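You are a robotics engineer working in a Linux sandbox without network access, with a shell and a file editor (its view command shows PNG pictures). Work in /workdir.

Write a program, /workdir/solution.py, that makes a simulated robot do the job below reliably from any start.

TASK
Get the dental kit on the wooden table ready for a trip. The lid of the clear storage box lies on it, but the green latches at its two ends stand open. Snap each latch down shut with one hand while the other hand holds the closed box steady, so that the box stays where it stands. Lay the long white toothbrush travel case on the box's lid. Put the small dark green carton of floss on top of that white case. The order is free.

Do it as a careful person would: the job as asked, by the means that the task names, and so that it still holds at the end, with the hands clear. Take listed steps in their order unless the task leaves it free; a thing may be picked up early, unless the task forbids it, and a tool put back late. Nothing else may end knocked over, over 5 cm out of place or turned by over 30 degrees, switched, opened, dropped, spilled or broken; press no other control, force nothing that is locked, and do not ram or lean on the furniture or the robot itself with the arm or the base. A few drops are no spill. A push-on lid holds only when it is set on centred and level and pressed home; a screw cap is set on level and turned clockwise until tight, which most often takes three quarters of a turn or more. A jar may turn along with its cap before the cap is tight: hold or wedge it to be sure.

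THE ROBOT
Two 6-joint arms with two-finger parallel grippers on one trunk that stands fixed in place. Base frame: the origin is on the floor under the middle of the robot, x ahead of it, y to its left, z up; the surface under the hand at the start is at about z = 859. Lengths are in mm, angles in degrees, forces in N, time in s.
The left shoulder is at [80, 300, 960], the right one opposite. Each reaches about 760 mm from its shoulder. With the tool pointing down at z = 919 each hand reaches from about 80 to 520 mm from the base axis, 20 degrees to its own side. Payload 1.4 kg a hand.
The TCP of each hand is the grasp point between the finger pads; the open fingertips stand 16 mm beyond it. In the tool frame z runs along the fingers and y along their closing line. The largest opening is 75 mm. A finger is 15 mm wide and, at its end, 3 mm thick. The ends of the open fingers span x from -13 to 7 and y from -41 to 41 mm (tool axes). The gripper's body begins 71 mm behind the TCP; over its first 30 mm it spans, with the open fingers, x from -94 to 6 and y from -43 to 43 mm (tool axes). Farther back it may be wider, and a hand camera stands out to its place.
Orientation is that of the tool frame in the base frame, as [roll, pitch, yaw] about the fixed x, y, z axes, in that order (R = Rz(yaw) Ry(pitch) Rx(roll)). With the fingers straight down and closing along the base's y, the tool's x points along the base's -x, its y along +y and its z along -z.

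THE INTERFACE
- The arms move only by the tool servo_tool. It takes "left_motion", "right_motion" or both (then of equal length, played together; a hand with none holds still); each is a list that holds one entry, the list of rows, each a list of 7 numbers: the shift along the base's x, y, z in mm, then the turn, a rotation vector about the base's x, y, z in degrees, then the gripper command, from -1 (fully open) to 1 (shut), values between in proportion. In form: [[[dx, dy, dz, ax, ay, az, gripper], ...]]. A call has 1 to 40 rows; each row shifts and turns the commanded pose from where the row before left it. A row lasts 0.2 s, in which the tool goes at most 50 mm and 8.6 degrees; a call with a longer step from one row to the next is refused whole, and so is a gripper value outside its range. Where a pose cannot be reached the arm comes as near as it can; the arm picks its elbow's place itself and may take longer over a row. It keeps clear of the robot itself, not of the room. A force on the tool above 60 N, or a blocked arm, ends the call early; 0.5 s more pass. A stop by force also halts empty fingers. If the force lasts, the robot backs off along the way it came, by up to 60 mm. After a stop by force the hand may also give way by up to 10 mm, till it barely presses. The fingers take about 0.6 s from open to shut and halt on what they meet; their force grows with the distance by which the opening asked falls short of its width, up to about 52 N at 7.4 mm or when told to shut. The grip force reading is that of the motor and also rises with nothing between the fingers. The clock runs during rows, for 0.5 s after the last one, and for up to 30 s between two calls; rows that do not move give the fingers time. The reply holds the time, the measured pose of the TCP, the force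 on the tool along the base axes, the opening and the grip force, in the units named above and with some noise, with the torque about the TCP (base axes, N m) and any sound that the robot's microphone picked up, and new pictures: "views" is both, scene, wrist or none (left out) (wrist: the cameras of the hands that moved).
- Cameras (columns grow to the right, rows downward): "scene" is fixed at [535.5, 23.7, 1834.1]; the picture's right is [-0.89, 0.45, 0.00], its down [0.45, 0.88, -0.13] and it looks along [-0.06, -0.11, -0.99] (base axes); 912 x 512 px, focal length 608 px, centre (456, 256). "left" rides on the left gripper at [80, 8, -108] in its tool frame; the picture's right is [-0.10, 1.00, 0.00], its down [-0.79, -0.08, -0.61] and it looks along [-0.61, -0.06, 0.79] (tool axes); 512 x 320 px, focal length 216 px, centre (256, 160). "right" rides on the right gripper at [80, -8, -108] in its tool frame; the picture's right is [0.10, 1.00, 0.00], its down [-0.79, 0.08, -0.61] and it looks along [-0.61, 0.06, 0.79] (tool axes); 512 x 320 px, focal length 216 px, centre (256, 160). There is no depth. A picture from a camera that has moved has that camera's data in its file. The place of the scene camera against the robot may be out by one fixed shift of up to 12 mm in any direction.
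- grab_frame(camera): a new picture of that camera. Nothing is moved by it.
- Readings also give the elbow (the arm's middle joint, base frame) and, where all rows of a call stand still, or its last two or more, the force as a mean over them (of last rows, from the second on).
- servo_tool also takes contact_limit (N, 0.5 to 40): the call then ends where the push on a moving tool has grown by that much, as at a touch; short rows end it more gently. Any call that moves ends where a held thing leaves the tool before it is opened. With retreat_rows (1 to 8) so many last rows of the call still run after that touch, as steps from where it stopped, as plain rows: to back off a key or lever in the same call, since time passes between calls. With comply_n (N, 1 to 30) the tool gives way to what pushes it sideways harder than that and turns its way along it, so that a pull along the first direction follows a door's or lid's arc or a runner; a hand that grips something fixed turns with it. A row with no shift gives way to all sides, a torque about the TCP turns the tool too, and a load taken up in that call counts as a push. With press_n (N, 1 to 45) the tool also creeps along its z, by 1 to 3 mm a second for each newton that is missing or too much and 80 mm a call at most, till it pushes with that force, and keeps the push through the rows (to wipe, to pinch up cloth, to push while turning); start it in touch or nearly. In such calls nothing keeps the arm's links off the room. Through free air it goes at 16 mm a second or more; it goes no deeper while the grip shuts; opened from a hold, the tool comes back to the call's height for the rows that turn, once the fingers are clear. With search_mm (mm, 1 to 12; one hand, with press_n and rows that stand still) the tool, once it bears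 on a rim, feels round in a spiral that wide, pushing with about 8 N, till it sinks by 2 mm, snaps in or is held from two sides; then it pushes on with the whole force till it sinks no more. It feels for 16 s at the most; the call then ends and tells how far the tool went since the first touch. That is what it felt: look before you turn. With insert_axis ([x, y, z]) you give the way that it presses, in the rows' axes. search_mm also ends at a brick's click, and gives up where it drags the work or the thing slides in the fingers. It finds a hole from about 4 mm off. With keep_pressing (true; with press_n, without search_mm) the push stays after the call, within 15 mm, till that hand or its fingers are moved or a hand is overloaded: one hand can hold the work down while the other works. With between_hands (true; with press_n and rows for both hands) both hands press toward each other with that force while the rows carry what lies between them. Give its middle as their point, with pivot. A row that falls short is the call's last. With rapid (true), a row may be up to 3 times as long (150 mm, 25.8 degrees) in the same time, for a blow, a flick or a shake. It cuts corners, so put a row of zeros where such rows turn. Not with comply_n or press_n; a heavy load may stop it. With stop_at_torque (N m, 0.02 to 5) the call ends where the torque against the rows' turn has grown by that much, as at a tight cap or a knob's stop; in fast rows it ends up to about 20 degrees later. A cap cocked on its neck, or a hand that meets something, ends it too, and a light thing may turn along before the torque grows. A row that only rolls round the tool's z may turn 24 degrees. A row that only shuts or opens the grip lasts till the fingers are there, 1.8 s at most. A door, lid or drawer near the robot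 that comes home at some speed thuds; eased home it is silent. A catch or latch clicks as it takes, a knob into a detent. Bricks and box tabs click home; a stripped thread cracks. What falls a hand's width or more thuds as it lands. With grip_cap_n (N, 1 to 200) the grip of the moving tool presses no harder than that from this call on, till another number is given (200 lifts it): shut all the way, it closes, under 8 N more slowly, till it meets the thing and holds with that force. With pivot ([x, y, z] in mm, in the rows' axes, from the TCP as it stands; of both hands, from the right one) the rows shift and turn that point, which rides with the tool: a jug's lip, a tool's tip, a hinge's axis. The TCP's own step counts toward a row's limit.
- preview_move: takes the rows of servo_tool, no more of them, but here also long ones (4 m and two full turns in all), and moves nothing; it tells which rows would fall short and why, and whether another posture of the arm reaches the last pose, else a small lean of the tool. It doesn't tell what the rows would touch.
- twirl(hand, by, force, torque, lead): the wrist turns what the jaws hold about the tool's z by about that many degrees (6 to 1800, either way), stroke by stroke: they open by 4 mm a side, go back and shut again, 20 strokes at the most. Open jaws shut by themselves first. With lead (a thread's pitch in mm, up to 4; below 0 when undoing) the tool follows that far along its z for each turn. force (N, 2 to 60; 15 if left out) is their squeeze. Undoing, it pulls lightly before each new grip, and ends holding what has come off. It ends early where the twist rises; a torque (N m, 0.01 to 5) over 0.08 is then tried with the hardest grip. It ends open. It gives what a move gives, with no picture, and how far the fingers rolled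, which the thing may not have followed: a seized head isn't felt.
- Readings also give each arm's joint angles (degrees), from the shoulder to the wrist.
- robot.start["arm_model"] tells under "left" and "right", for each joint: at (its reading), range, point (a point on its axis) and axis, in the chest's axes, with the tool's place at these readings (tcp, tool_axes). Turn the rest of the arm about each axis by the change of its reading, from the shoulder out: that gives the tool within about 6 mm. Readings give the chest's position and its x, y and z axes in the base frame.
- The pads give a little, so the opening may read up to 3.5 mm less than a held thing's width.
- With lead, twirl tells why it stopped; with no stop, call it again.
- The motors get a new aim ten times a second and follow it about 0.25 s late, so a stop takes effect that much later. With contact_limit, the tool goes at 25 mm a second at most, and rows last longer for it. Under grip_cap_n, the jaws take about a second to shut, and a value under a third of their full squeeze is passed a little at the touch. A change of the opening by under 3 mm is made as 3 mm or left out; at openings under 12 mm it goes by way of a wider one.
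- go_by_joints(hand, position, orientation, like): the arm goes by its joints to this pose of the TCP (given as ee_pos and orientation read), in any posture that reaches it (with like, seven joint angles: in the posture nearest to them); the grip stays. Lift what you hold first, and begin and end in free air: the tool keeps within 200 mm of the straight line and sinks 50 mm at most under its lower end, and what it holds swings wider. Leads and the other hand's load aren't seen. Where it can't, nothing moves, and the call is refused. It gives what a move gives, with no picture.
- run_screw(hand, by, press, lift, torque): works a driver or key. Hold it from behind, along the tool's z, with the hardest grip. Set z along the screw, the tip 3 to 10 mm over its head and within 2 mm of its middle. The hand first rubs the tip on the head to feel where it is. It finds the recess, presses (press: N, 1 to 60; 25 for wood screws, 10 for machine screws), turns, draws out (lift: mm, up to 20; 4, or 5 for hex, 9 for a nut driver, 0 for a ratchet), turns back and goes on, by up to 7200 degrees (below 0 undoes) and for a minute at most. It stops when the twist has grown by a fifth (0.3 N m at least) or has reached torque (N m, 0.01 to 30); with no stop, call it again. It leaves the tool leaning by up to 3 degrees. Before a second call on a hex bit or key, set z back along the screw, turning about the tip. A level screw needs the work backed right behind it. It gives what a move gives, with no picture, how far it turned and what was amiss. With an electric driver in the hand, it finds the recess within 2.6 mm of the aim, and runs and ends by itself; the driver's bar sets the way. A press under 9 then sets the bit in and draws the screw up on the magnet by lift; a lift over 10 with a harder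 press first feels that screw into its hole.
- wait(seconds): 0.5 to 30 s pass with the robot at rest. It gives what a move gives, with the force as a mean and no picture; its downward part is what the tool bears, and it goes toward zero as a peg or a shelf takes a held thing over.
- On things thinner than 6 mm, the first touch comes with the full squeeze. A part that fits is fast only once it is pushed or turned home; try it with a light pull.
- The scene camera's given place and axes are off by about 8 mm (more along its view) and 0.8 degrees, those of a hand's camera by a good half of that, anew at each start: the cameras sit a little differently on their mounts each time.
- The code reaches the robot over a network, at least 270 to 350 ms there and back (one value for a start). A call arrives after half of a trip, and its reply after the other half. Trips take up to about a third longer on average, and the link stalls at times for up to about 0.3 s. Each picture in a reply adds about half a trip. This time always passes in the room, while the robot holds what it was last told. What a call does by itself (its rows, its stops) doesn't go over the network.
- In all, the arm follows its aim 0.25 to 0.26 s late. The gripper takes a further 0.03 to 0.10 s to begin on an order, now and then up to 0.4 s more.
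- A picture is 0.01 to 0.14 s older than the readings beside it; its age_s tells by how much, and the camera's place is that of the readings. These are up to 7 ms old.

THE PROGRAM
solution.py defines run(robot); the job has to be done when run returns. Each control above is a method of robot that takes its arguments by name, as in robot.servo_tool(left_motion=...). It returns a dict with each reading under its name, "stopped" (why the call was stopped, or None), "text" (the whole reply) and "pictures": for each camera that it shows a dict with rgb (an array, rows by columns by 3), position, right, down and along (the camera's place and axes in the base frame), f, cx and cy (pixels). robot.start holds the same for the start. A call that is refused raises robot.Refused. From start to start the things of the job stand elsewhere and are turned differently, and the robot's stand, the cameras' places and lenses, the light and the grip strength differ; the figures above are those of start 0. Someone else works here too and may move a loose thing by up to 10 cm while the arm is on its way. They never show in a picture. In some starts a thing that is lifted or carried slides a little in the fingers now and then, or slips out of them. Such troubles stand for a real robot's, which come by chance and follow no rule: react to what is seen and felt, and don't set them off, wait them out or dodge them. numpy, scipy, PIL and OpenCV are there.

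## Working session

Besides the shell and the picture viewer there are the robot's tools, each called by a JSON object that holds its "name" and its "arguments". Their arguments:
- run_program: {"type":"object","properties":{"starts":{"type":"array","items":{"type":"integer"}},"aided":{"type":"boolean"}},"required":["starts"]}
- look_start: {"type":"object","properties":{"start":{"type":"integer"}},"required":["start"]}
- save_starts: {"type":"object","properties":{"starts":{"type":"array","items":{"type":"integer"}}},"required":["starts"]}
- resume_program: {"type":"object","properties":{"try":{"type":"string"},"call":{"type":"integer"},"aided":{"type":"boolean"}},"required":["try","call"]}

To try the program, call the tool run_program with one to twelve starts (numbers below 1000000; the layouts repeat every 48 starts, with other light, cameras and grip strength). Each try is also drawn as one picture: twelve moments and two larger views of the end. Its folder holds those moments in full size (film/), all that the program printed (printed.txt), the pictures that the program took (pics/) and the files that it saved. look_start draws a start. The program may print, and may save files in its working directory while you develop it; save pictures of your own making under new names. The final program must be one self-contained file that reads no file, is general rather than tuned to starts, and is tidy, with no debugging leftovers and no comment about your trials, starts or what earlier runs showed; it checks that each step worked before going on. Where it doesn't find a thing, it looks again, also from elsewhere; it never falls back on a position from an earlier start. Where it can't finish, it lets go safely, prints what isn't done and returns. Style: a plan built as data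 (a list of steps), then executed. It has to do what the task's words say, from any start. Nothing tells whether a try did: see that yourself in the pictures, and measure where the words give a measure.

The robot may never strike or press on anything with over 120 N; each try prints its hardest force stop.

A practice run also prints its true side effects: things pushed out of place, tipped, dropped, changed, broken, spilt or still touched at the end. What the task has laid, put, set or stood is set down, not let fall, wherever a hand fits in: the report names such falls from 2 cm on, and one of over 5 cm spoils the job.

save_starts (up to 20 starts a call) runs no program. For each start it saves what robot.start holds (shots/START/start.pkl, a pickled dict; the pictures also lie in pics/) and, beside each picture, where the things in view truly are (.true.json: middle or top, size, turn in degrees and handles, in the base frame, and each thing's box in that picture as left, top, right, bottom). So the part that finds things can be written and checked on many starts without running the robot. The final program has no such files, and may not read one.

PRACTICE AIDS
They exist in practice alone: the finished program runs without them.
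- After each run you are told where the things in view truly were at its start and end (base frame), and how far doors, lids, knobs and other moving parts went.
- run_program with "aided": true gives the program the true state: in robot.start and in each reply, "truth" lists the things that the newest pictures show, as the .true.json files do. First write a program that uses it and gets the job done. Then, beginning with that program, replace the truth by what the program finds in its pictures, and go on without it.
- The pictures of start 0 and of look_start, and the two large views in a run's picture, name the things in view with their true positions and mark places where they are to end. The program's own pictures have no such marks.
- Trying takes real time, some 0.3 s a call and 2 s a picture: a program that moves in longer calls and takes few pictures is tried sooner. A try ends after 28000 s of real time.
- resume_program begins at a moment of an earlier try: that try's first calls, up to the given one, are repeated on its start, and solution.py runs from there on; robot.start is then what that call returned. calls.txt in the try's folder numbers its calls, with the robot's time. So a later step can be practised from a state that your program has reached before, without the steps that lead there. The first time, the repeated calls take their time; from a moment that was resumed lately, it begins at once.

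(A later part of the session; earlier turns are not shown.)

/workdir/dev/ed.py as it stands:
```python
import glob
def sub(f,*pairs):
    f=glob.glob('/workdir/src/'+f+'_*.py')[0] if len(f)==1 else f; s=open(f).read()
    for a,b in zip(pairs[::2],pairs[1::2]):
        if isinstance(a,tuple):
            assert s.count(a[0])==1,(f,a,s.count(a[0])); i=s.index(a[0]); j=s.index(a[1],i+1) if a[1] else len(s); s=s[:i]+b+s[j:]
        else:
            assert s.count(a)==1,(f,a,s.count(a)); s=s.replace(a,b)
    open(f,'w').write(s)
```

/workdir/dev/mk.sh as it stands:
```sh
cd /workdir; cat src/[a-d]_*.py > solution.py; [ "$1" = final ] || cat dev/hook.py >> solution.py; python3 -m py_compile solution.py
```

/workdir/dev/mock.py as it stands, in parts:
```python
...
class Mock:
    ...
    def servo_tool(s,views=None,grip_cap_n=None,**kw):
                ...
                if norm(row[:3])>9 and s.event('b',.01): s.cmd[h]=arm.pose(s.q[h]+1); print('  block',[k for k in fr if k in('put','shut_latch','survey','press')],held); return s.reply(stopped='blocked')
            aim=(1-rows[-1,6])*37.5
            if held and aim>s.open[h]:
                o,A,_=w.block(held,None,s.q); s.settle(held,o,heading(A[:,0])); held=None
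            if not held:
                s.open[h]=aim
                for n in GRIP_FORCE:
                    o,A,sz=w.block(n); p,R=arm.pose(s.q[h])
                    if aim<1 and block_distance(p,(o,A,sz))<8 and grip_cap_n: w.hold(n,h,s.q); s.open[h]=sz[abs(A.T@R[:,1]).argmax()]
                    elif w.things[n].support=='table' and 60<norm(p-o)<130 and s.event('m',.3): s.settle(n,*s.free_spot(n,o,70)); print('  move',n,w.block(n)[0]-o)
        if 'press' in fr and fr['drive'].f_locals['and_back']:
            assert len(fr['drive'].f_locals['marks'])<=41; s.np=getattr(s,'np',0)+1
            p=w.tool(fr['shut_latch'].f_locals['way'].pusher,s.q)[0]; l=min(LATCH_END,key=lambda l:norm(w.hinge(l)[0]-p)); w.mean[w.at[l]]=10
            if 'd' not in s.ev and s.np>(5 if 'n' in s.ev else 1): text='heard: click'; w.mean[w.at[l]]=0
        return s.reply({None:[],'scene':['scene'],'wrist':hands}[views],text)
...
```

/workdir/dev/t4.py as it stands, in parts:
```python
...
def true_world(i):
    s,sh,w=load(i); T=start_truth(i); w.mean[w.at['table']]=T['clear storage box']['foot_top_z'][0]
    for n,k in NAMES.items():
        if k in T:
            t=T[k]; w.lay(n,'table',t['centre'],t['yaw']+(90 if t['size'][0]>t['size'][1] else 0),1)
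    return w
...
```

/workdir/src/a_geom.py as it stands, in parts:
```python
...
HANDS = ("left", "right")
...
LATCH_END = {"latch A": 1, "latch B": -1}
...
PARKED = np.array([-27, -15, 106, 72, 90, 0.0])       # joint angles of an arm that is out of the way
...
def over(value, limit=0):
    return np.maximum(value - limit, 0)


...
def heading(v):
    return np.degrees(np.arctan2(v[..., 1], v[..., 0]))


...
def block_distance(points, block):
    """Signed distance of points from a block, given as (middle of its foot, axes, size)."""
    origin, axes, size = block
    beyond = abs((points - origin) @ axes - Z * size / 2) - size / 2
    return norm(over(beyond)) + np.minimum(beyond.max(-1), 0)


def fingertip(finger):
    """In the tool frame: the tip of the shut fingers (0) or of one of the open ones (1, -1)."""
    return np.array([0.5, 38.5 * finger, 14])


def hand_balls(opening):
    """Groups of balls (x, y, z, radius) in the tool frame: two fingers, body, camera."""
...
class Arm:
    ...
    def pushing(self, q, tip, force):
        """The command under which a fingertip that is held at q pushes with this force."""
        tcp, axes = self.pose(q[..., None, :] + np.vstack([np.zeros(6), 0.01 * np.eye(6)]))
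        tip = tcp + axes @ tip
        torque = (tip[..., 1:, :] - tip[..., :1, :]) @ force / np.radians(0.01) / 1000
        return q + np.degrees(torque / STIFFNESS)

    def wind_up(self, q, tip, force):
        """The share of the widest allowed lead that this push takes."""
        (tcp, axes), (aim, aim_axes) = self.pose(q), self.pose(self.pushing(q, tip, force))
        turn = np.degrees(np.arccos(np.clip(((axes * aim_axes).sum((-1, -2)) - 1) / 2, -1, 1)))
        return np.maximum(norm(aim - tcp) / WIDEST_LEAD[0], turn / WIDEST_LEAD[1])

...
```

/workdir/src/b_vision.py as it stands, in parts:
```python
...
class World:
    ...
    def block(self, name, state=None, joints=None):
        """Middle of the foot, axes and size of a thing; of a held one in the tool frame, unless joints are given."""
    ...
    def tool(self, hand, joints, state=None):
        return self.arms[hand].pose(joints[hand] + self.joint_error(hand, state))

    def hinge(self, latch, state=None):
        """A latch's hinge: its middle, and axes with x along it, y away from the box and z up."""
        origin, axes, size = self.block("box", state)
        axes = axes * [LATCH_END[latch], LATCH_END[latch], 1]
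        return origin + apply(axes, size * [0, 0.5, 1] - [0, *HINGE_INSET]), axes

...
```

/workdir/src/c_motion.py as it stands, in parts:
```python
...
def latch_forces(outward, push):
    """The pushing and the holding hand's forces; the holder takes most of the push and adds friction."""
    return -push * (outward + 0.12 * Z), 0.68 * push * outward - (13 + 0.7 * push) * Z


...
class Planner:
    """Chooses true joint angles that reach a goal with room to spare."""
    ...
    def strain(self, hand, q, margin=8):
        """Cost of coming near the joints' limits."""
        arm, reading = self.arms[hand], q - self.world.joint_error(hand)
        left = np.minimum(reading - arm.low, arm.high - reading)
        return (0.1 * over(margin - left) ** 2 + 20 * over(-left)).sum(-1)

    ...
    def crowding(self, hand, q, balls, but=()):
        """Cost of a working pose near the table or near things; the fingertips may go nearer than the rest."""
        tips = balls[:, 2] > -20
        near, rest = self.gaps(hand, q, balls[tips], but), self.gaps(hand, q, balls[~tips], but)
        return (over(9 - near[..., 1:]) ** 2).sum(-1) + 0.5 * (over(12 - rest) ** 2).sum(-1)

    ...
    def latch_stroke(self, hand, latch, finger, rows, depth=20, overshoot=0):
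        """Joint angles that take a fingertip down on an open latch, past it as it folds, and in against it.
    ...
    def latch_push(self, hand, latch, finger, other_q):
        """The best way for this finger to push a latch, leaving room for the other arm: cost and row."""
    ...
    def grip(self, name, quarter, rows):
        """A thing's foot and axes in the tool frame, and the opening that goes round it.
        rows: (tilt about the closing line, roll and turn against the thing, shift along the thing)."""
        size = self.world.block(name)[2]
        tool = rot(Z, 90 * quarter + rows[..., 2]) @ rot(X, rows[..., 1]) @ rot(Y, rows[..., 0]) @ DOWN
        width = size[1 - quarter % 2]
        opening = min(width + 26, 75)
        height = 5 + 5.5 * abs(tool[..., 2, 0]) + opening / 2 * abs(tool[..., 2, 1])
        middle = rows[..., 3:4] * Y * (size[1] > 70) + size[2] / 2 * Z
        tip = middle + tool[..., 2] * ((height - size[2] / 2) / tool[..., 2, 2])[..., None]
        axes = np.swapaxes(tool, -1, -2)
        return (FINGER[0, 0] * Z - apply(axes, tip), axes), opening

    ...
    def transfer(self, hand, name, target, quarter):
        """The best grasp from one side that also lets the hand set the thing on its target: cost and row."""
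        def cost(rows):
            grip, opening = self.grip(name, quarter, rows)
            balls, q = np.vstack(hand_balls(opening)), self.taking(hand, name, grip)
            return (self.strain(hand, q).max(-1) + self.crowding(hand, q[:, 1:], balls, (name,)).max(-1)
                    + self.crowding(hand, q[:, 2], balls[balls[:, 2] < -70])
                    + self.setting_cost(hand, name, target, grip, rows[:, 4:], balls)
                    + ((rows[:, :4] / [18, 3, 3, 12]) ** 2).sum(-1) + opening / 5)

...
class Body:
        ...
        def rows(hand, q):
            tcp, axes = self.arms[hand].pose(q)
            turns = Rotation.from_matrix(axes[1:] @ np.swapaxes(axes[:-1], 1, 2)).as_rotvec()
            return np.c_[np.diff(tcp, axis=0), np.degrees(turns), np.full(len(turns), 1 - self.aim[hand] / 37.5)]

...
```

```bash
cd /workdir/dev && cat > t16.py <<'E'
from t4 import *
import tk
for a in sys.argv[1:]:
    i=int(a); w=true_world(i); P=Planner(w); l=max(LATCH_END,key=lambda l:w.hinge(l)[0][0]); hg=w.hinge(l); print(i,hg[0],heading(hg[1][:,1]))
    for h in HANDS:
      for f in(0,1,-1):
        c,pu=P.latch_push(h,l,f,PARKED); q=P.latch_stroke(h,l,f,pu); F=latch_forces(hg[1][:,1],34)[0]; arm=w.arms[h]; tip=fingertip(f)
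        if c<400: print(' ',h[0],f,'c%.0f'%c,pu.round(),'strain',P.strain(h,q).round(),'cmd %.0f'%(0.2*P.strain(h,arm.pushing(q[-1],tip,F),3)),'wind %.0f'%(100*over(arm.wind_up(q[-1],tip,F),.7)**2),'crowd %.0f'%P.crowding(h,q[-1],np.vstack(hand_balls(75*abs(f))),('box',l)),q[-1].round(),arm.pushing(q[-1],tip,F).round())
print(arm.low,arm.high)
E
python3 t16.py 11 13 15 20 26 35 | tr -s ' '
```

```text
11 [648.7 -71.2 927. ] -9.999999999999998
 r 0 c237 [ 21. -42. 46. 13.] strain [0. 0. 0. 0. 0.] cmd 0 wind 7 crowd 0 [ 20. 52. 54. 27. 85. -24.] [ 28. 55. 60. 66. 67. -17.]
 r 1 c201 [ 33. -38. 7. 10.] strain [3. 2. 0. 0. 0.] cmd 0 wind 6 crowd 2 [10. 57. 50. 27. 67. 13.] [17. 60. 56. 63. 44. 10.]
 r -1 c74 [ 76. -22. 13. 23.] strain [1. 0. 0. 0. 0.] cmd 37 wind 11 crowd 0 [ 4. 65. 49. 5. 22. 34.] [11. 68. 54. 31. -6. 44.]
13 [626.7 -33.8 944. ] 9.999999999999998
 l 0 c56 [-74. -20. 29. -24.] strain [0. 5. 0. 0. 0.] cmd 10 wind 1 crowd 2 [12. 73. 41. 3. 30. 80.] [22. 76. 45. 17. -0. 77.]
 l 1 c34 [-74. -18. -28. -21.] strain [0. 0. 0. 0. 0.] cmd 0 wind 14 crowd 0 [16. 61. 50. 6. 32. 25.] [26. 63. 54. 33. 2. 36.]
 l -1 c163 [-30. -37. 9. -24.] strain [3. 1. 0. 0. 0.] cmd 0 wind 5 crowd 0 [19. 55. 51. 28. 75. 35.] [29. 58. 56. 61. 49. 29.]
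 r 0 c249 [ 35. -36. 50. 21.] strain [6. 0. 0. 0. 0.] cmd 0 wind 9 crowd 0 [ 19. 50. 54. 28. 71. -22.] [ 23. 53. 60. 70. 60. -17.]
 r 1 c236 [ 35. -39. 21. 24.] strain [0. 0. 0. 0. 0.] cmd 0 wind 4 crowd 0 [13. 53. 53. 24. 67. 3.] [16. 56. 59. 63. 52. -1.]
 r -1 c244 [ 85. -10. 30. 24.] strain [5. 0. 0. 0. 0.] cmd 81 wind 5 crowd 0 [ 7. 67. 47. -5. 14. 35.] [ 10. 69. 51. 15. -16. 46.]
15 [669.7 191.9 931. ] 26.999999999999996
 l 0 c34 [-65. -37. 35. -24.] strain [1. 0. 0. 0. 0.] cmd 13 wind 0 crowd 0 [-9. 70. 46. 13. 25. 60.] [-1. 72. 50. 31. -1. 58.]
 l 1 c32 [-63. -37. 4. -22.] strain [0. 0. 0. 0. 0.] cmd 0 wind 12 crowd 0 [-7. 59. 53. 15. 29. 30.] [ 2. 62. 58. 44. 2. 40.]
 l -1 c82 [-40. -37. 28. -24.] strain [1. 0. 0. 0. 0.] cmd 0 wind 0 crowd 5 [-8. 61. 51. 30. 48. 35.] [ 1. 64. 56. 58. 26. 28.]
20 [655.4 57.8 934. ] 7.999999999999998
 l 0 c239 [-25. -45. -30. -21.] strain [0. 0. 0. 0. 0.] cmd 0 wind 7 crowd 0 [18. 51. 56. 22. 81. -8.] [26. 54. 62. 60. 63. -3.]
 l 1 c84 [-79. -25. -3. -23.] strain [0. 0. 0. 0. 0.] cmd 51 wind 8 crowd 0 [ 4. 69. 46. -7. 23. 54.] [ 12. 71. 50. 14. -10. 63.]
 l -1 c192 [-32. -38. 7. -24.] strain [3. 1. 0. 0. 0.] cmd 0 wind 4 crowd 0 [ 9. 57. 50. 27. 67. 26.] [16. 60. 56. 62. 45. 20.]
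26 [672.6 39.6 934. ] 6.999999999999997
 l 0 c293 [-25. -47. -29. -24.] strain [1. 5. 0. 0. 0.] cmd 0 wind 6 crowd 0 [19. 55. 50. 21. 83. -6.] [27. 58. 55. 58. 66. -1.]
 l 1 c104 [-82. -22. -27. -22.] strain [0. 2. 0. 0. 0.] cmd 56 wind 10 crowd 4 [ 7. 70. 44. -11. 22. 36.] [ 14. 73. 48. 9. -11. 47.]
 l -1 c237 [-24. -47. -3. -23.] strain [0. 0. 0. 0. 0.] cmd 0 wind 6 crowd 0 [14. 56. 51. 21. 79. 16.] [21. 59. 57. 56. 57. 12.]
35 [609. 70. 932.] -8.999999999999993
 l 0 c237 [-25. -31. -82. -3.] strain [0. 0. 0. 0. 0.] cmd 0 wind 12 crowd 0 [ 23. 47. 58. 36. 80. -55.] [ 26. 50. 65. 81. 72. -48.]
 l 1 c249 [-22. -40. 2. 9.] strain [0. 0. 0. 0. 0.] cmd 0 wind 11 crowd 0 [23. 48. 57. 29. 86. 27.] [27. 51. 63. 74. 78. 32.]
 l -1 c228 [-42. -31. -19. -14.] strain [0. 0. 0. 0. 0.] cmd 0 wind 2 crowd 0 [ 8. 55. 54. 29. 56. 3.] [11. 57. 60. 65. 41. -1.]
 r 0 c30 [ 75. -16. -25. 24.] strain [0. 1. 0. 0. 0.] cmd 8 wind 1 crowd 0 [16. 74. 42. 0. 31. 79.] [26. 77. 45. 14. 0. 76.]
 r 1 c97 [ 49. -24. -19. 24.] strain [0. 1. 0. 0. 0.] cmd 0 wind 1 crowd 13 [18. 64. 47. 25. 54. 52.] [29. 67. 52. 50. 28. 43.]
 r -1 c32 [ 75. -18. 7. 23.] strain [0. 0. 0. 0. 0.] cmd 0 wind 12 crowd 0 [18. 65. 47. 0. 34. 50.] [28. 68. 52. 24. 2. 59.]
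[-148. -88. 21.8 -88. 2. -118. ] [173. 118. 175. 88. 178. 118.]
```

```bash
cd /workdir && sh dev/mk.sh && cd dev && (timeout 400 python3 mock.py 9 26:n > /tmp/a.txt 2>&1 & timeout 400 python3 mock.py 13:ms 3:b > /tmp/b.txt 2>&1; wait); cat /tmp/a.txt /tmp/b.txt
```

```text
== 9
Not done: put the floss on the case (the floss is not squarely between the fingers)
Not done: take the hands clear and check the result (the floss is not on the case)
  | [0.0, 0.0] | ('box', array([4., 0.])) | ('table', array([270.,   7.])) |  | t349 cpu66 | the floss is not squarely between the fingers #82 | the floss is not squarely between the fingers #95 | the floss is not squarely between the fingers #108 | the floss is not on the case #113 | the floss is not on the case #115 | the floss is not on the case #117
== 26:n
  | [0.0, 0.0] | ('box', array([1., 5.])) | ('case', array([-1.,  5.])) |  | t270 cpu44 | the latch has not clicked #34
== 13:ms
  move case [-7.9 17.5  0. ]
  slip case table
  | [0.0, 0.0] | ('box', array([4., 5.])) | ('case', array([-1.,  3.])) |  | t231 cpu44 | the case is not squarely between the fingers #69
== 3:b
  block ['press', 'shut_latch'] None
  | [0.0, 0.0] | ('box', array([4., 3.])) | ('case', array([ 0., -2.])) |  | t268 cpu55 | a move ended early (blocked) #32 | the box is not seen where it was #47
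```

```bash
cd /tmp/mock/9 && grep -n -A16 "put ('floss" log.txt | head -24 | cut -c1-220; grep -B12 -A3 "not seen" /tmp/mock/3:b/log.txt | cut -c1-200
```

```text
70:put ('floss', 'case') #74 cpu 28
71-   plan ('left', 'floss', 'case', 0) 30 [ -27.4    9.8    3.9   -0.5    0.     8.9 -158.6]
72-   plan ('left', 'floss', 'case', 1) 41 [-25.8 -13.   -4.9   0.3   0.    4.2 189.6]
73-   plan ('left', 'floss', 'case', 2) 28 [ 20.8  -9.7   3.1  -5.8   0.   -4.7 192.1]
74-   25 observe #77 left [['floss']] [ 0.1 -1.4  0.2] lo 100/100/0 fl 100/100/0 fl 100/100/0 
75-   go left #78 err [ 0.   0.2 -0.4] F [0 0 0]
76-   26 observe #79 left [['floss']] [-0.1  0.1  0.8] lo 100/100/0 fl 100/100/0 fl 100/100/0 
77-   go left #80 err [-0.1 -0.  -0.1] F [0 0 0]
78-   27 observe #81 left [['floss']] [ 0.1  0.  -0.3] lo 100/100/0 fl 100/100/0 fl 100/100/0 
79-   width 0.0 #82
80-TROUBLE the floss is not squarely between the fingers #82
81-make_safe () #82 cpu 33
82-release ('left', 'floss', 'table') #83 cpu 33
83-   go left #85 err [ 0.2 -0.1  0.9] F [0 0 0]
84:put ('floss', 'case') #86 cpu 33
85-search ('floss', 'case') #86 cpu 33
86-   28 observe #87 scene [{'tester', 'floss', 'case', 'lozenges', 'box'}]  bo 100/97/0 bo 100/97/0 lo 100/98/0 lo 100/99/0 fl 100/98/0 fl 100/98/0 ca 100/100/0 ca 100/100/0 te 100/100/0 te 100/100/0 
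87-   plan ('left', 'floss', 'case', 0) 30 [ -27.2    9.8    3.8    0.     0.    10.3 -159.5]
88-   plan ('left', 'floss', 'case', 1) 41 [ -25.5  -13.    -4.6   -0.1    0.     5.8 -170.5]
89-   plan ('left', 'floss', 'case', 2) 28 [  19.3   -9.3    3.8    1.     0.     5.5 -169.2]
90-   29 observe #90 left [['floss']] [-0.2  0.1 -0. ] lo 100/100/0 fl 100/100/0 fl 100/100/0 
91-   go left #91 err [0.2 0.  0.3] F [0 0 0]
92-   30 observe #92 left [['floss']] [-0.2 -0.1 -0.4] lo 100/100/0 fl 100/100/0 fl 100/100/0 
93-   go left #93 err [0.  0.  0.4] F [0 0 0]
   go left #35 err [0.  0.1 0.7] F [0 0 0]
   go right #37 err [-0.   0.2 -1.1] F [0 0 0]
make_safe () #37 cpu 58
   go left #39 err [ 0.1  0.5 -0.2] F [0 0 0]
   go right #40 err [-0.  -0.2 -0.3] F [0 0 0]
shut_latch ('latch A',) #42 cpu 58
search ('box',) #42 cpu 58
   16 observe #43 scene [{'floss', 'box', 'case', 'tester', 'lozenges'}]  bo 76/99/0 bo 76/99/0 lo 100/99/0 lo 100/99/0 fl 100/99/0 fl 100/98/0 ca 100/99/0 ca 100/99/0 
   17 find #43 scene ['tester']  False
   plan latch A left right 0 [-43.7 -29.3  66.5  -9.9] [  24.1  -18.1  -39.1   -9.8 -177.2]
   18 observe #47 left [['box']] [-0.  -0.3 -0.1] bo!48/61/2 bo!57/62/3 lo 100/100/0 
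   19 find #47 left ['box'] [0. 0. 0.] False
TROUBLE the box is not seen where it was #47
make_safe () #47 cpu 67
   go left #49 err [-0.1 -0.3 -0.6] F [0 0 0]
shut_latch ('latch A',) #50 cpu 67
```

```bash
cd /workdir/dev && cat > t17.py <<'E'
from t4 import *
for i in map(int,sys.argv[1:]):
    w=true_world(i); P=Planner(w); o=[]
    for l in LATCH_END: w.mean[w.at[l]]=0
    for n,tg,h in(('case','box','right'),('floss','case','left')):
        (c,r),q=min(((P.transfer(h,n,tg,q),q) for q in((1,3) if n=='case' else range(4))),key=lambda x:x[0][0])
        (fo,ax),op=P.grip(n,q,r); sz=w.block(n)[2]; wd=sz[1-q%2]; hz=[((np.array([.5,s*wd/2,16])-fo)@ax)[2] for s in(1,-1)]
        o.append('%s %s c%.0f q%d %s ov%.0f'%(n[0],w.block(n)[0][:2].astype(int),c,q,r.round().astype(int),sz[2]-max(hz)))
        b=w.block(tg); w.lay(n,tg,b[0]+b[1][:,:2]@r[4:6],heading(b[1][:,0])+r[6],1)
    print(i,*o,flush=True)
E
export OMP_NUM_THREADS=1 OPENBLAS_NUM_THREADS=1; (timeout 560 python3 t17.py $(seq 0 17) > /tmp/a.txt 2>&1 &  timeout 560 python3 t17.py $(seq 18 35) > /tmp/b.txt 2>&1; wait); cat /tmp/a.txt /tmp/b.txt | tr -s ' '
```

```text
0 c [ 553 -347] c28 q3 [-36 -1 -1 0 12 -7 -16] ov23 f [471 200] c18 q1 [-44 1 0 0 0 -3 25] ov10
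1 c [ 713 -183] c72 q1 [-49 -18 -8 -9 14 -1 176] ov5 f [448 179] c19 q1 [ -45 1 1 -1 0 2 -149] ov10
2 c [ 627 -166] c51 q1 [-46 11 4 16 12 6 144] ov12 f [486 274] c19 q3 [-42 -1 -1 0 0 1 143] ov10
3 c [ 469 -220] c22 q1 [ -44 -1 0 -4 5 7 -182] ov24 f [501 273] c18 q0 [-36 0 0 0 0 -1 6] ov11
4 c [ 491 -228] c36 q1 [-40 -8 -7 1 7 8 173] ov16 f [405 143] c20 q3 [-42 1 1 0 0 -1 43] ov10
5 c [ 451 -313] c20 q3 [-32 -1 -1 1 5 -3 -12] ov24 f [424 200] c17 q1 [-39 1 0 0 0 -3 21] ov11
6 c [ 619 -279] c40 q1 [-31 1 0 10 22 7 175] ov24 f [497 195] c27 q2 [-46 -4 -5 3 0 -17 192] ov7
7 c [ 448 -256] c20 q3 [-38 -1 0 3 3 3 -7] ov24 f [405 172] c17 q0 [-33 0 0 0 0 -2 174] ov11
8 c [ 500 -278] c26 q1 [-35 2 1 -1 5 -9 15] ov23 f [450 161] c16 q1 [-38 0 0 0 0 -5 -1] ov11
9 c [ 494 -182] c24 q3 [ -45 1 1 2 6 -1 -163] ov23 f [579 294] c28 q0 [17 -9 3 2 0 12 11] ov3
10 c [ 460 -139] c19 q1 [ -34 2 0 -5 0 0 -183] ov23 f [446 293] c14 q3 [ 23 -1 1 0 0 -1 200] ov11
11 c [ 573 -217] c21 q3 [ -27 1 0 2 -3 -9 -177] ov25 f [475 166] c20 q0 [ -41 1 0 -1 0 6 -153] ov10
12 c [ 426 -181] c23 q1 [18 5 -1 1 5 8 17] ov21 f [390 266] c12 q3 [-20 0 0 0 0 -1 185] ov12
13 c [ 535 -270] c18 q1 [-23 0 0 -2 4 4 181] ov26 f [535 159] c19 q2 [-39 0 0 0 0 -5 197] ov11
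14 c [ 477 -171] c24 q1 [ -42 0 0 -5 12 7 -185] ov25 f [409 204] c19 q0 [-38 0 0 0 0 -1 4] ov11
15 c [ 567 -122] c27 q3 [-46 2 0 19 -2 13 6] ov22 f [459 300] c14 q1 [-32 0 0 0 0 0 167] ov11
16 c [ 457 -206] c24 q3 [-40 -1 0 4 9 0 -5] ov24 f [571 303] c18 q0 [-38 0 0 0 0 0 179] ov11
17 c [ 393 -229] c18 q1 [-29 -1 0 -3 2 2 175] ov25 f [442 282] c15 q3 [-32 1 0 0 0 1 24] ov11
18 c [ 551 -224] c19 q3 [-27 1 1 -5 5 2 -13] ov24 f [444 225] c15 q3 [ -33 1 0 0 0 -1 -159] ov11
19 c [ 640 -201] c31 q1 [-46 -3 -1 -12 14 1 155] ov21 f [486 248] c20 q1 [ -44 1 1 0 0 -1 -139] ov10
20 c [ 457 -215] c20 q3 [-38 0 0 4 -2 1 3] ov24 f [497 174] c18 q2 [-34 1 0 0 0 5 17] ov11
21 c [ 591 -206] c24 q1 [-45 1 1 -5 4 -4 14] ov23 f [471 235] c14 q1 [-32 0 0 0 0 -4 -5] ov12
22 c [ 563 -169] c17 q1 [ -26 0 0 -3 0 2 -180] ov26 f [437 220] c16 q2 [ -24 0 0 0 0 -1 -179] ov12
23 c [ 512 -199] c22 q3 [-45 -1 0 4 3 2 -7] ov24 f [555 319] c16 q3 [ -33 1 0 0 0 0 -148] ov11
24 c [ 579 -279] c26 q3 [-35 3 0 7 14 -8 -4] ov22 f [473 134] c23 q0 [ -46 4 2 1 0 0 -183] ov7
25 c [ 551 -255] c43 q1 [-46 -1 -2 -4 22 -7 160] ov23 f [480 143] c21 q2 [ -46 -1 0 0 0 3 -190] ov10
26 c [ 459 -179] c21 q3 [-38 1 0 4 0 8 3] ov24 f [627 249] c19 q0 [ -37 0 0 0 0 4 -160] ov11
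27 c [ 527 -285] c17 q3 [-20 -1 0 -4 3 2 -3] ov26 f [415 193] c18 q0 [ -35 0 0 0 0 -1 -184] ov11
28 c [ 470 -253] c20 q3 [-34 0 0 4 5 4 -2] ov25 f [467 225] c18 q0 [ -37 0 0 0 0 1 -178] ov11
29 c [ 518 -208] c18 q3 [-32 0 0 2 1 2 -2] ov25 f [417 272] c16 q0 [ -26 0 0 0 0 0 -181] ov12
30 c [ 601 -187] c28 q1 [-46 2 2 -4 7 1 25] ov22 f [507 263] c13 q1 [-24 0 0 0 0 -2 -3] ov12
31 c [ 466 -208] c27 q1 [-46 -2 -1 -3 8 -4 154] ov23 f [426 284] c16 q2 [ -26 0 0 0 0 2 -188] ov12
32 c [ 573 -218] c26 q1 [-46 -1 0 -2 15 11 171] ov24 f [508 306] c19 q3 [-39 1 1 0 0 -2 42] ov10
33 c [ 636 -190] c21 q3 [-39 0 1 -8 -4 3 0] ov24 f [424 244] c15 q3 [ 26 3 -1 -2 0 1 -183] ov9
34 c [ 576 -184] c25 q1 [-46 -1 -1 -4 11 0 165] ov23 f [461 262] c18 q2 [-36 0 0 0 0 2 173] ov11
35 c [ 497 -179] c22 q3 [ 29 -4 1 -11 8 -5 -7] ov21 f [384 228] c13 q1 [-22 0 0 0 0 0 0] ov12
```

```bash
cd /workdir/dev && python3 - <<'E'
from ed import sub
sub('c','height = 5 + 5.5 * abs(tool[..., 2, 0]) + opening / 2 * abs(tool[..., 2, 1])','height = 4.5 + 5.5 * abs(tool[..., 2, 0]) + over(opening / 2 * abs(tool[..., 2, 1]), 2.5)',
'+ ((rows[:, :4] / [18, 3, 3, 12]) ** 2).sum(-1) + opening / 5)','+ ((rows[:, :4] / [18, 150 / opening, 3, 12]) ** 2).sum(-1) + opening / 5)')
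sub('/workdir/dev/mock.py','block_distance(p,(o,A,sz))<8','block_distance(p+14*R[:,2],(o,A,sz))<0')
E
export OMP_NUM_THREADS=1 OPENBLAS_NUM_THREADS=1; (timeout 560 python3 t17.py 1 2 4 6 9 24 > /tmp/a.txt 2>&1 &  sh mk.sh; timeout 400 python3 mock.py 9  > /tmp/b.txt 2>&1; wait); cat /tmp/a.txt /tmp/b.txt | tr -s ' '
```

```text
1 c [ 713 -183] c109 q1 [ -48 -14 -15 -27 20 -8 -184] ov12 f [448 179] c18 q1 [ -43 1 1 1 0 2 -150] ov11
2 c [ 627 -166] c69 q1 [-43 9 7 14 16 14 139] ov17 f [486 274] c18 q3 [-41 -1 0 0 0 -1 146] ov11
4 c [ 491 -228] c41 q1 [ -41 -5 -9 1 8 10 -187] ov23 f [405 143] c20 q3 [-42 1 1 0 0 -1 43] ov11
6 c [ 619 -279] c40 q1 [-31 1 -1 10 22 10 175] ov26 f [497 195] c29 q2 [ -45 -3 -5 -1 0 -15 -165] ov10
9 c [ 494 -182] c24 q3 [-45 1 1 2 5 2 198] ov25 f [579 294] c35 q0 [19 -7 6 -4 0 17 8] ov8
24 c [ 579 -279] c27 q3 [-38 2 1 10 10 -6 -1] ov25 f [473 134] c27 q1 [-38 -6 -2 2 0 -20 53] ov10
== 9
 | [0.0, 0.0] | ('box', array([6., 0.])) | ('case', array([0., 2.])) | | t200 cpu35
```

{"name": "run_program", "arguments": {"starts": [9,26,13,11,20,1], "aided": true}}

```text
start 9: the program ran to its end; ended at 285 s after 118 calls; force stops 0; side effects: none; picture: runs/016_start9/film.png
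truly, at the start (base frame, mm): clear storage box middle [516.0, 36.0, 892.0], turned -123.0 degrees; clear box front latch middle [400.0, 117.0, 939.0], turned to 90.0 degrees (shut 0.0, open 90.0); clear box back latch middle [638.0, -36.0, 939.0], turned to 90.0 degrees (shut 0.0, open 90.0); toothbrush travel case middle [494.0, -182.0, 873.0], turned 72.0 degrees; clear box lid middle [516.0, 36.0, 932.0], turned -123.0 degrees; mint floss pack middle [579.0, 294.0, 866.0], turned 3.0 degrees; throat lozenges pack middle [564.0, 248.0, 877.0], turned 179.0 degrees; guest towel middle [593.0, -449.0, 857.0], its own corners [[340.0, -286.0, 857.0], [327.0, -577.0, 860.0], [829.0, -603.0, 857.0], [842.0, -311.0, 858.0]], 100% lying open; whitening strips box middle [449.0, 61.0, 876.0], turned -123.0 degrees; toothbrush middle [542.0, 55.0, 899.0], turned -123.0 degrees; floss picks box middle [549.0, 14.0, 876.0], turned -123.0 degrees; battery tester button middle [733.0, -165.0, 877.0], slid to -0.0 (shut 0.0, open 2.0); rechargeable battery middle [732.0, 155.0, 867.0], turned -95.0 degrees; cotton scarf middle [617.0, 600.0, 857.0], its own corners [[369.0, 860.0, 857.0], [364.0, 363.0, 859.0], [863.0, 345.0, 857.0], [868.0, 842.0, 858.0]], 100% lying open; rechargeable battery middle [731.0, 124.0, 867.0], turned -91.0 degrees; battery tester middle [750.0, -153.0, 868.0], turned -99.0 degrees
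truly, at the end (base frame, mm): clear storage box middle [515.0, 36.0, 892.0], turned -123.0 degrees; clear box front latch middle [406.0, 113.0, 920.0], turned to -0.0 degrees (shut 0.0, open 90.0); clear box back latch middle [629.0, -33.0, 920.0], turned to -0.0 degrees (shut 0.0, open 90.0); toothbrush travel case middle [519.0, 36.0, 955.0], turned 77.0 degrees; clear box lid middle [515.0, 36.0, 932.0], turned -123.0 degrees; mint floss pack middle [517.0, 35.0, 981.0], turned -14.0 degrees; throat lozenges pack middle [564.0, 248.0, 877.0], turned 179.0 degrees; guest towel middle [593.0, -449.0, 857.0], its own corners [[340.0, -286.0, 857.0], [327.0, -577.0, 860.0], [829.0, -603.0, 857.0], [842.0, -311.0, 858.0]], 100% lying open; whitening strips box middle [448.0, 62.0, 876.0], turned -123.0 degrees; cotton scarf middle [617.0, 600.0, 857.0], its own corners [[369.0, 860.0, 857.0], [364.0, 363.0, 859.0], [863.0, 345.0, 857.0], [868.0, 842.0, 858.0]], 100% lying open
truly, parts that move: clear box front latch turns from 0 (shut) to 90 (open) degrees: 90 at the start, 0 to 90 on the way, -0 at the end; clear box back latch turns from 0 (shut) to 90 (open) degrees: 90 at the start, -0 to 90 on the way, -0 at the end; battery tester button slides from 0 (shut) to 2 (open) mm: -0 at the start, -0 to -0 on the way, -0 at the end

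start 26: the program ran to its end; ended at 280 s after 117 calls; force stops 0; side effects: none; picture: runs/016_start26/film.png
truly, at the start (base frame, mm): clear storage box middle [546.0, 24.0, 892.0], turned 97.0 degrees; clear box front latch middle [687.0, 36.0, 939.0], turned to 90.0 degrees (shut 0.0, open 90.0); clear box back latch middle [406.0, 2.0, 939.0], turned to 90.0 degrees (shut 0.0, open 90.0); toothbrush travel case middle [459.0, -179.0, 873.0], turned 129.0 degrees; clear box lid middle [546.0, 24.0, 933.0], turned 97.0 degrees; mint floss pack middle [627.0, 249.0, 867.0], turned -115.0 degrees; throat lozenges pack middle [631.0, 168.0, 879.0], turned 176.0 degrees; floss picks box middle [506.0, 19.0, 876.0], turned 97.0 degrees; whitening strips box middle [613.0, 47.0, 876.0], turned 97.0 degrees; toothbrush middle [537.0, -7.0, 900.0], turned 97.0 degrees; guest towel middle [627.0, -493.0, 858.0], its own corners [[383.0, -318.0, 858.0], [355.0, -608.0, 860.0], [855.0, -659.0, 858.0], [882.0, -369.0, 859.0]], 100% lying open; cotton scarf middle [704.0, 553.0, 858.0], its own corners [[469.0, 825.0, 858.0], [439.0, 330.0, 859.0], [937.0, 286.0, 858.0], [967.0, 781.0, 858.0]], 100% lying open; rechargeable battery middle [796.0, 102.0, 868.0], turned -98.0 degrees
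truly, at the end (base frame, mm): clear storage box middle [545.0, 26.0, 892.0], turned 97.0 degrees; clear box front latch middle [677.0, 37.0, 920.0], turned to -0.0 degrees (shut 0.0, open 90.0); clear box back latch middle [413.0, 6.0, 920.0], turned to -0.0 degrees (shut 0.0, open 90.0); toothbrush travel case middle [535.0, 26.0, 955.0], turned 107.0 degrees; clear box lid middle [545.0, 26.0, 933.0], turned 97.0 degrees; mint floss pack middle [530.0, 27.0, 981.0], turned -148.0 degrees; guest towel middle [627.0, -493.0, 858.0], its own corners [[383.0, -318.0, 858.0], [355.0, -608.0, 860.0], [855.0, -659.0, 858.0], [882.0, -369.0, 859.0]], 100% lying open
truly, parts that move: clear box front latch turns from 0 (shut) to 90 (open) degrees: 90 at the start, -0 to 90 on the way, -0 at the end; clear box back latch turns from 0 (shut) to 90 (open) degrees: 90 at the start, -0 to 90 on the way, -0 at the end; battery tester button slides from 0 (shut) to 2 (open) mm: -0 at the start, -0 to -0 on the way, -0 at the end

start 13: the program ran to its end; ended at 275 s after 113 calls; force stops 0; side effects: none; picture: runs/016_start13/film.png
truly, at the start (base frame, mm): clear storage box middle [501.0, -56.0, 902.0], turned 100.0 degrees; clear box front latch middle [642.0, -37.0, 949.0], turned to 90.0 degrees (shut 0.0, open 90.0); clear box back latch middle [362.0, -85.0, 949.0], turned to 90.0 degrees (shut 0.0, open 90.0); toothbrush travel case middle [535.0, -270.0, 883.0], turned -103.0 degrees; clear box lid middle [501.0, -56.0, 942.0], turned 100.0 degrees; mint floss pack middle [535.0, 159.0, 876.0], turned 104.0 degrees; throat lozenges pack middle [564.0, 209.0, 887.0], turned 174.0 degrees; toothbrush middle [494.0, -88.0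, 909.0], turned 100.0 degrees; floss picks box middle [462.0, -63.0, 886.0], turned 100.0 degrees; guest towel middle [565.0, -534.0, 867.0], its own corners [[327.0, -350.0, 867.0], [289.0, -639.0, 870.0], [786.0, -708.0, 867.0], [825.0, -419.0, 868.0]], 100% lying open; cotton scarf middle [681.0, 509.0, 867.0], its own corners [[456.0, 789.0, 867.0], [408.0, 295.0, 869.0], [904.0, 233.0, 867.0], [952.0, 727.0, 868.0]], 100% lying open; whitening strips box middle [568.0, -30.0, 886.0], turned 100.0 degrees; battery tester button middle [729.0, -264.0, 887.0], slid to -0.0 (shut 0.0, open 2.0); rechargeable battery middle [756.0, 55.0, 877.0], turned -100.0 degrees; battery tester middle [747.0, -253.0, 878.0], turned -104.0 degrees; rechargeable battery middle [753.0, 24.0, 877.0], turned -96.0 degrees
truly, at the end (base frame, mm): clear storage box middle [501.0, -56.0, 902.0], turned 100.0 degrees; clear box front latch middle [632.0, -38.0, 930.0], turned to -0.0 degrees (shut 0.0, open 90.0); clear box back latch middle [370.0, -84.0, 930.0], turned to -0.0 degrees (shut 0.0, open 90.0); toothbrush travel case middle [498.0, -58.0, 965.0], turned -79.0 degrees; clear box lid middle [501.0, -56.0, 942.0], turned 100.0 degrees; mint floss pack middle [495.0, -59.0, 991.0], turned 29.0 degrees; guest towel middle [565.0, -534.0, 867.0], its own corners [[327.0, -350.0, 867.0], [289.0, -639.0, 870.0], [786.0, -708.0, 867.0], [825.0, -419.0, 868.0]], 100% lying open; throat lozenges pack middle [564.0, 209.0, 887.0], turned 174.0 degrees; toothbrush middle [494.0, -88.0, 909.0], turned 100.0 degrees; floss picks box middle [461.0, -63.0, 886.0], turned 100.0 degrees
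truly, parts that move: clear box front latch turns from 0 (shut) to 90 (open) degrees: 90 at the start, -0 to 90 on the way, -0 at the end; clear box back latch turns from 0 (shut) to 90 (open) degrees: 90 at the start, -0 to 90 on the way, -0 at the end; battery tester button slides from 0 (shut) to 2 (open) mm: -0 at the start, -0 to -0 on the way, -0 at the end

start 11: the program ran to its end; ended at 449 s after 179 calls; force stops 0; side effects: none; picture: runs/016_start11/film.png
truly, at the start (base frame, mm): clear storage box middle [523.0, -49.0, 885.0], turned -100.0 degrees; clear box front latch middle [384.0, -19.0, 932.0], turned to 90.0 degrees (shut 0.0, open 90.0); clear box back latch middle [663.0, -70.0, 932.0], turned to 90.0 degrees (shut 0.0, open 90.0); toothbrush travel case middle [573.0, -217.0, 866.0], turned 101.0 degrees; clear box lid middle [523.0, -49.0, 926.0], turned -100.0 degrees; mint floss pack middle [475.0, 166.0, 860.0], turned -115.0 degrees; throat lozenges pack middle [569.0, 205.0, 870.0], turned 179.0 degrees; whitening strips box middle [451.0, -51.0, 869.0], turned -100.0 degrees; floss picks box middle [562.0, -56.0, 869.0], turned -100.0 degrees; toothbrush middle [540.0, -22.0, 893.0], turned -100.0 degrees; cotton scarf middle [656.0, 515.0, 851.0], its own corners [[404.0, 771.0, 851.0], [406.0, 275.0, 853.0], [906.0, 263.0, 851.0], [904.0, 760.0, 851.0]], 100% lying open; guest towel middle [647.0, -534.0, 851.0], its own corners [[391.0, -375.0, 851.0], [383.0, -666.0, 854.0], [884.0, -685.0, 851.0], [893.0, -394.0, 852.0]], 100% lying open; battery tester button middle [783.0, -249.0, 870.0], slid to -0.0 (shut 0.0, open 2.0); battery tester middle [800.0, -236.0, 861.0], turned -99.0 degrees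; rechargeable battery middle [775.0, -84.0, 861.0], turned -87.0 degrees; rechargeable battery middle [777.0, 71.0, 861.0], turned -95.0 degrees
truly, at the end (base frame, mm): clear storage box middle [522.0, -50.0, 885.0], turned -104.0 degrees; clear box front latch middle [394.0, -13.0, 914.0], turned to -0.0 degrees (shut 0.0, open 90.0); clear box back latch middle [661.0, -79.0, 932.0], turned to 90.0 degrees (shut 0.0, open 90.0); toothbrush travel case middle [515.0, -40.0, 948.0], turned 81.0 degrees; clear box lid middle [522.0, -50.0, 926.0], turned -104.0 degrees; mint floss pack middle [512.0, -40.0, 974.0], turned -158.0 degrees; throat lozenges pack middle [569.0, 205.0, 870.0], turned 179.0 degrees; whitening strips box middle [450.0, -48.0, 869.0], turned -104.0 degrees; guest towel middle [647.0, -534.0, 851.0], its own corners [[391.0, -375.0, 851.0], [383.0, -666.0, 854.0], [884.0, -685.0, 851.0], [893.0, -394.0, 852.0]], 100% lying open
truly, parts that move: clear box front latch turns from 0 (shut) to 90 (open) degrees: 90 at the start, -0 to 90 on the way, -0 at the end; clear box back latch turns from 0 (shut) to 90 (open) degrees: 90 at the start, 14.2 to 90 on the way, 90 at the end; battery tester button slides from 0 (shut) to 2 (open) mm: -0 at the start, -0 to -0 on the way, -0 at the end

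start 20: the program ran to its end; ended at 362 s after 142 calls; force stops 0; side effects: none; picture: runs/016_start20/film.png
truly, at the start (base frame, mm): clear storage box middle [529.0, 40.0, 892.0], turned 98.0 degrees; clear box front latch middle [670.0, 55.0, 939.0], turned to 90.0 degrees (shut 0.0, open 90.0); clear box back latch middle [390.0, 14.0, 939.0], turned to 90.0 degrees (shut 0.0, open 90.0); toothbrush travel case middle [457.0, -215.0, 873.0], turned 159.0 degrees; clear box lid middle [529.0, 40.0, 933.0], turned 98.0 degrees; mint floss pack middle [497.0, 174.0, 866.0], turned 29.0 degrees; throat lozenges pack middle [624.0, 243.0, 878.0], turned -180.0 degrees; floss picks box middle [490.0, 34.0, 876.0], turned 98.0 degrees; whitening strips box middle [596.0, 64.0, 876.0], turned 98.0 degrees; toothbrush middle [522.0, 8.0, 900.0], turned 98.0 degrees; cotton scarf middle [608.0, 553.0, 857.0], its own corners [[353.0, 807.0, 858.0], [361.0, 310.0, 859.0], [860.0, 304.0, 858.0], [853.0, 801.0, 858.0]], 100% lying open; guest towel middle [611.0, -496.0, 858.0], its own corners [[354.0, -340.0, 858.0], [348.0, -631.0, 860.0], [850.0, -644.0, 858.0], [856.0, -352.0, 859.0]], 100% lying open; rechargeable battery middle [734.0, 111.0, 868.0], turned -94.0 degrees; rechargeable battery middle [734.0, 80.0, 868.0], turned -90.0 degrees; rechargeable battery middle [734.0, 49.0, 868.0], turned -86.0 degrees; battery dish middle [734.0, 33.0, 866.0], turned -90.0 degrees
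truly, at the end (base frame, mm): clear storage box middle [528.0, 37.0, 892.0], turned 100.0 degrees; clear box front latch middle [660.0, 56.0, 920.0], turned to -0.0 degrees (shut 0.0, open 90.0); clear box back latch middle [398.0, 9.0, 920.0], turned to -0.0 degrees (shut 0.0, open 90.0); toothbrush travel case middle [526.0, 31.0, 954.0], turned 105.0 degrees; clear box lid middle [528.0, 37.0, 933.0], turned 100.0 degrees; mint floss pack middle [520.0, 30.0, 980.0], turned 30.0 degrees; guest towel middle [611.0, -496.0, 858.0], its own corners [[354.0, -340.0, 858.0], [348.0, -631.0, 860.0], [850.0, -644.0, 858.0], [856.0, -352.0, 859.0]], 100% lying open; cotton scarf middle [608.0, 553.0, 857.0], its own corners [[353.0, 807.0, 858.0], [361.0, 310.0, 859.0], [860.0, 304.0, 858.0], [853.0, 801.0, 858.0]], 100% lying open; throat lozenges pack middle [624.0, 243.0, 878.0], turned -180.0 degrees
truly, parts that move: clear box front latch turns from 0 (shut) to 90 (open) degrees: 90 at the start, -0 to 90 on the way, -0 at the end; clear box back latch turns from 0 (shut) to 90 (open) degrees: 90 at the start, -0 to 90 on the way, -0 at the end; battery tester button slides from 0 (shut) to 2 (open) mm: -0 at the start, -0 to -0 on the way, -0 at the end

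start 1: the program ran to its end; ended at 317 s after 128 calls; force stops 0; side effects: none; picture: runs/016_start1/film.png
truly, at the start (base frame, mm): clear storage box middle [603.0, 62.0, 893.0], turned -175.0 degrees; clear box front latch middle [596.0, 203.0, 940.0], turned to 90.0 degrees (shut 0.0, open 90.0); clear box back latch middle [621.0, -79.0, 940.0], turned to 90.0 degrees (shut 0.0, open 90.0); toothbrush travel case middle [713.0, -183.0, 874.0], turned -14.0 degrees; clear box lid middle [603.0, 62.0, 934.0], turned -175.0 degrees; mint floss pack middle [448.0, 179.0, 867.0], turned -176.0 degrees; whitening strips box middle [582.0, 130.0, 877.0], turned -175.0 degrees; throat lozenges pack middle [654.0, 277.0, 879.0], turned -175.0 degrees; guest towel middle [699.0, -460.0, 859.0], its own corners [[429.0, -327.0, 859.0], [450.0, -618.0, 861.0], [951.0, -587.0, 859.0], [930.0, -296.0, 860.0]], 100% lying open; toothbrush middle [634.0, 53.0, 901.0], turned -175.0 degrees; floss picks box middle [607.0, 22.0, 877.0], turned -175.0 degrees; cotton scarf middle [604.0, 585.0, 858.0], its own corners [[328.0, 815.0, 859.0], [379.0, 321.0, 860.0], [877.0, 359.0, 859.0], [826.0, 853.0, 859.0]], 100% lying open; rechargeable battery middle [769.0, 155.0, 869.0], turned -89.0 degrees; rechargeable battery middle [771.0, 124.0, 869.0], turned -85.0 degrees; battery tester button middle [806.0, -162.0, 878.0], slid to -0.0 (shut 0.0, open 2.0); rechargeable battery middle [774.0, 93.0, 869.0], turned -81.0 degrees
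truly, at the end (base frame, mm): clear storage box middle [604.0, 58.0, 893.0], turned -175.0 degrees; clear box front latch middle [597.0, 191.0, 921.0], turned to -0.0 degrees (shut 0.0, open 90.0); clear box back latch middle [620.0, -74.0, 921.0], turned to -0.0 degrees (shut 0.0, open 90.0); toothbrush travel case middle [593.0, 70.0, 955.0], turned -8.0 degrees; clear box lid middle [604.0, 58.0, 934.0], turned -175.0 degrees; mint floss pack middle [590.0, 66.0, 981.0], turned -99.0 degrees; cotton scarf middle [604.0, 585.0, 858.0], its own corners [[328.0, 815.0, 859.0], [379.0, 321.0, 860.0], [877.0, 359.0, 859.0], [826.0, 853.0, 859.0]], 100% lying open; throat lozenges pack middle [654.0, 277.0, 879.0], turned -175.0 degrees
truly, parts that move: clear box front latch turns from 0 (shut) to 90 (open) degrees: 90 at the start, -0 to 90 on the way, -0 at the end; clear box back latch turns from 0 (shut) to 90 (open) degrees: 90 at the start, -0 to 90 on the way, -0 at the end; battery tester button slides from 0 (shut) to 2 (open) mm: -0 at the start, -0 to -0 on the way, -0 at the end; steam iron heat dial turns from 0 (shut) to 270 (open) degrees: 0 at the start, 0 to 0 on the way, 0 at the end
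```

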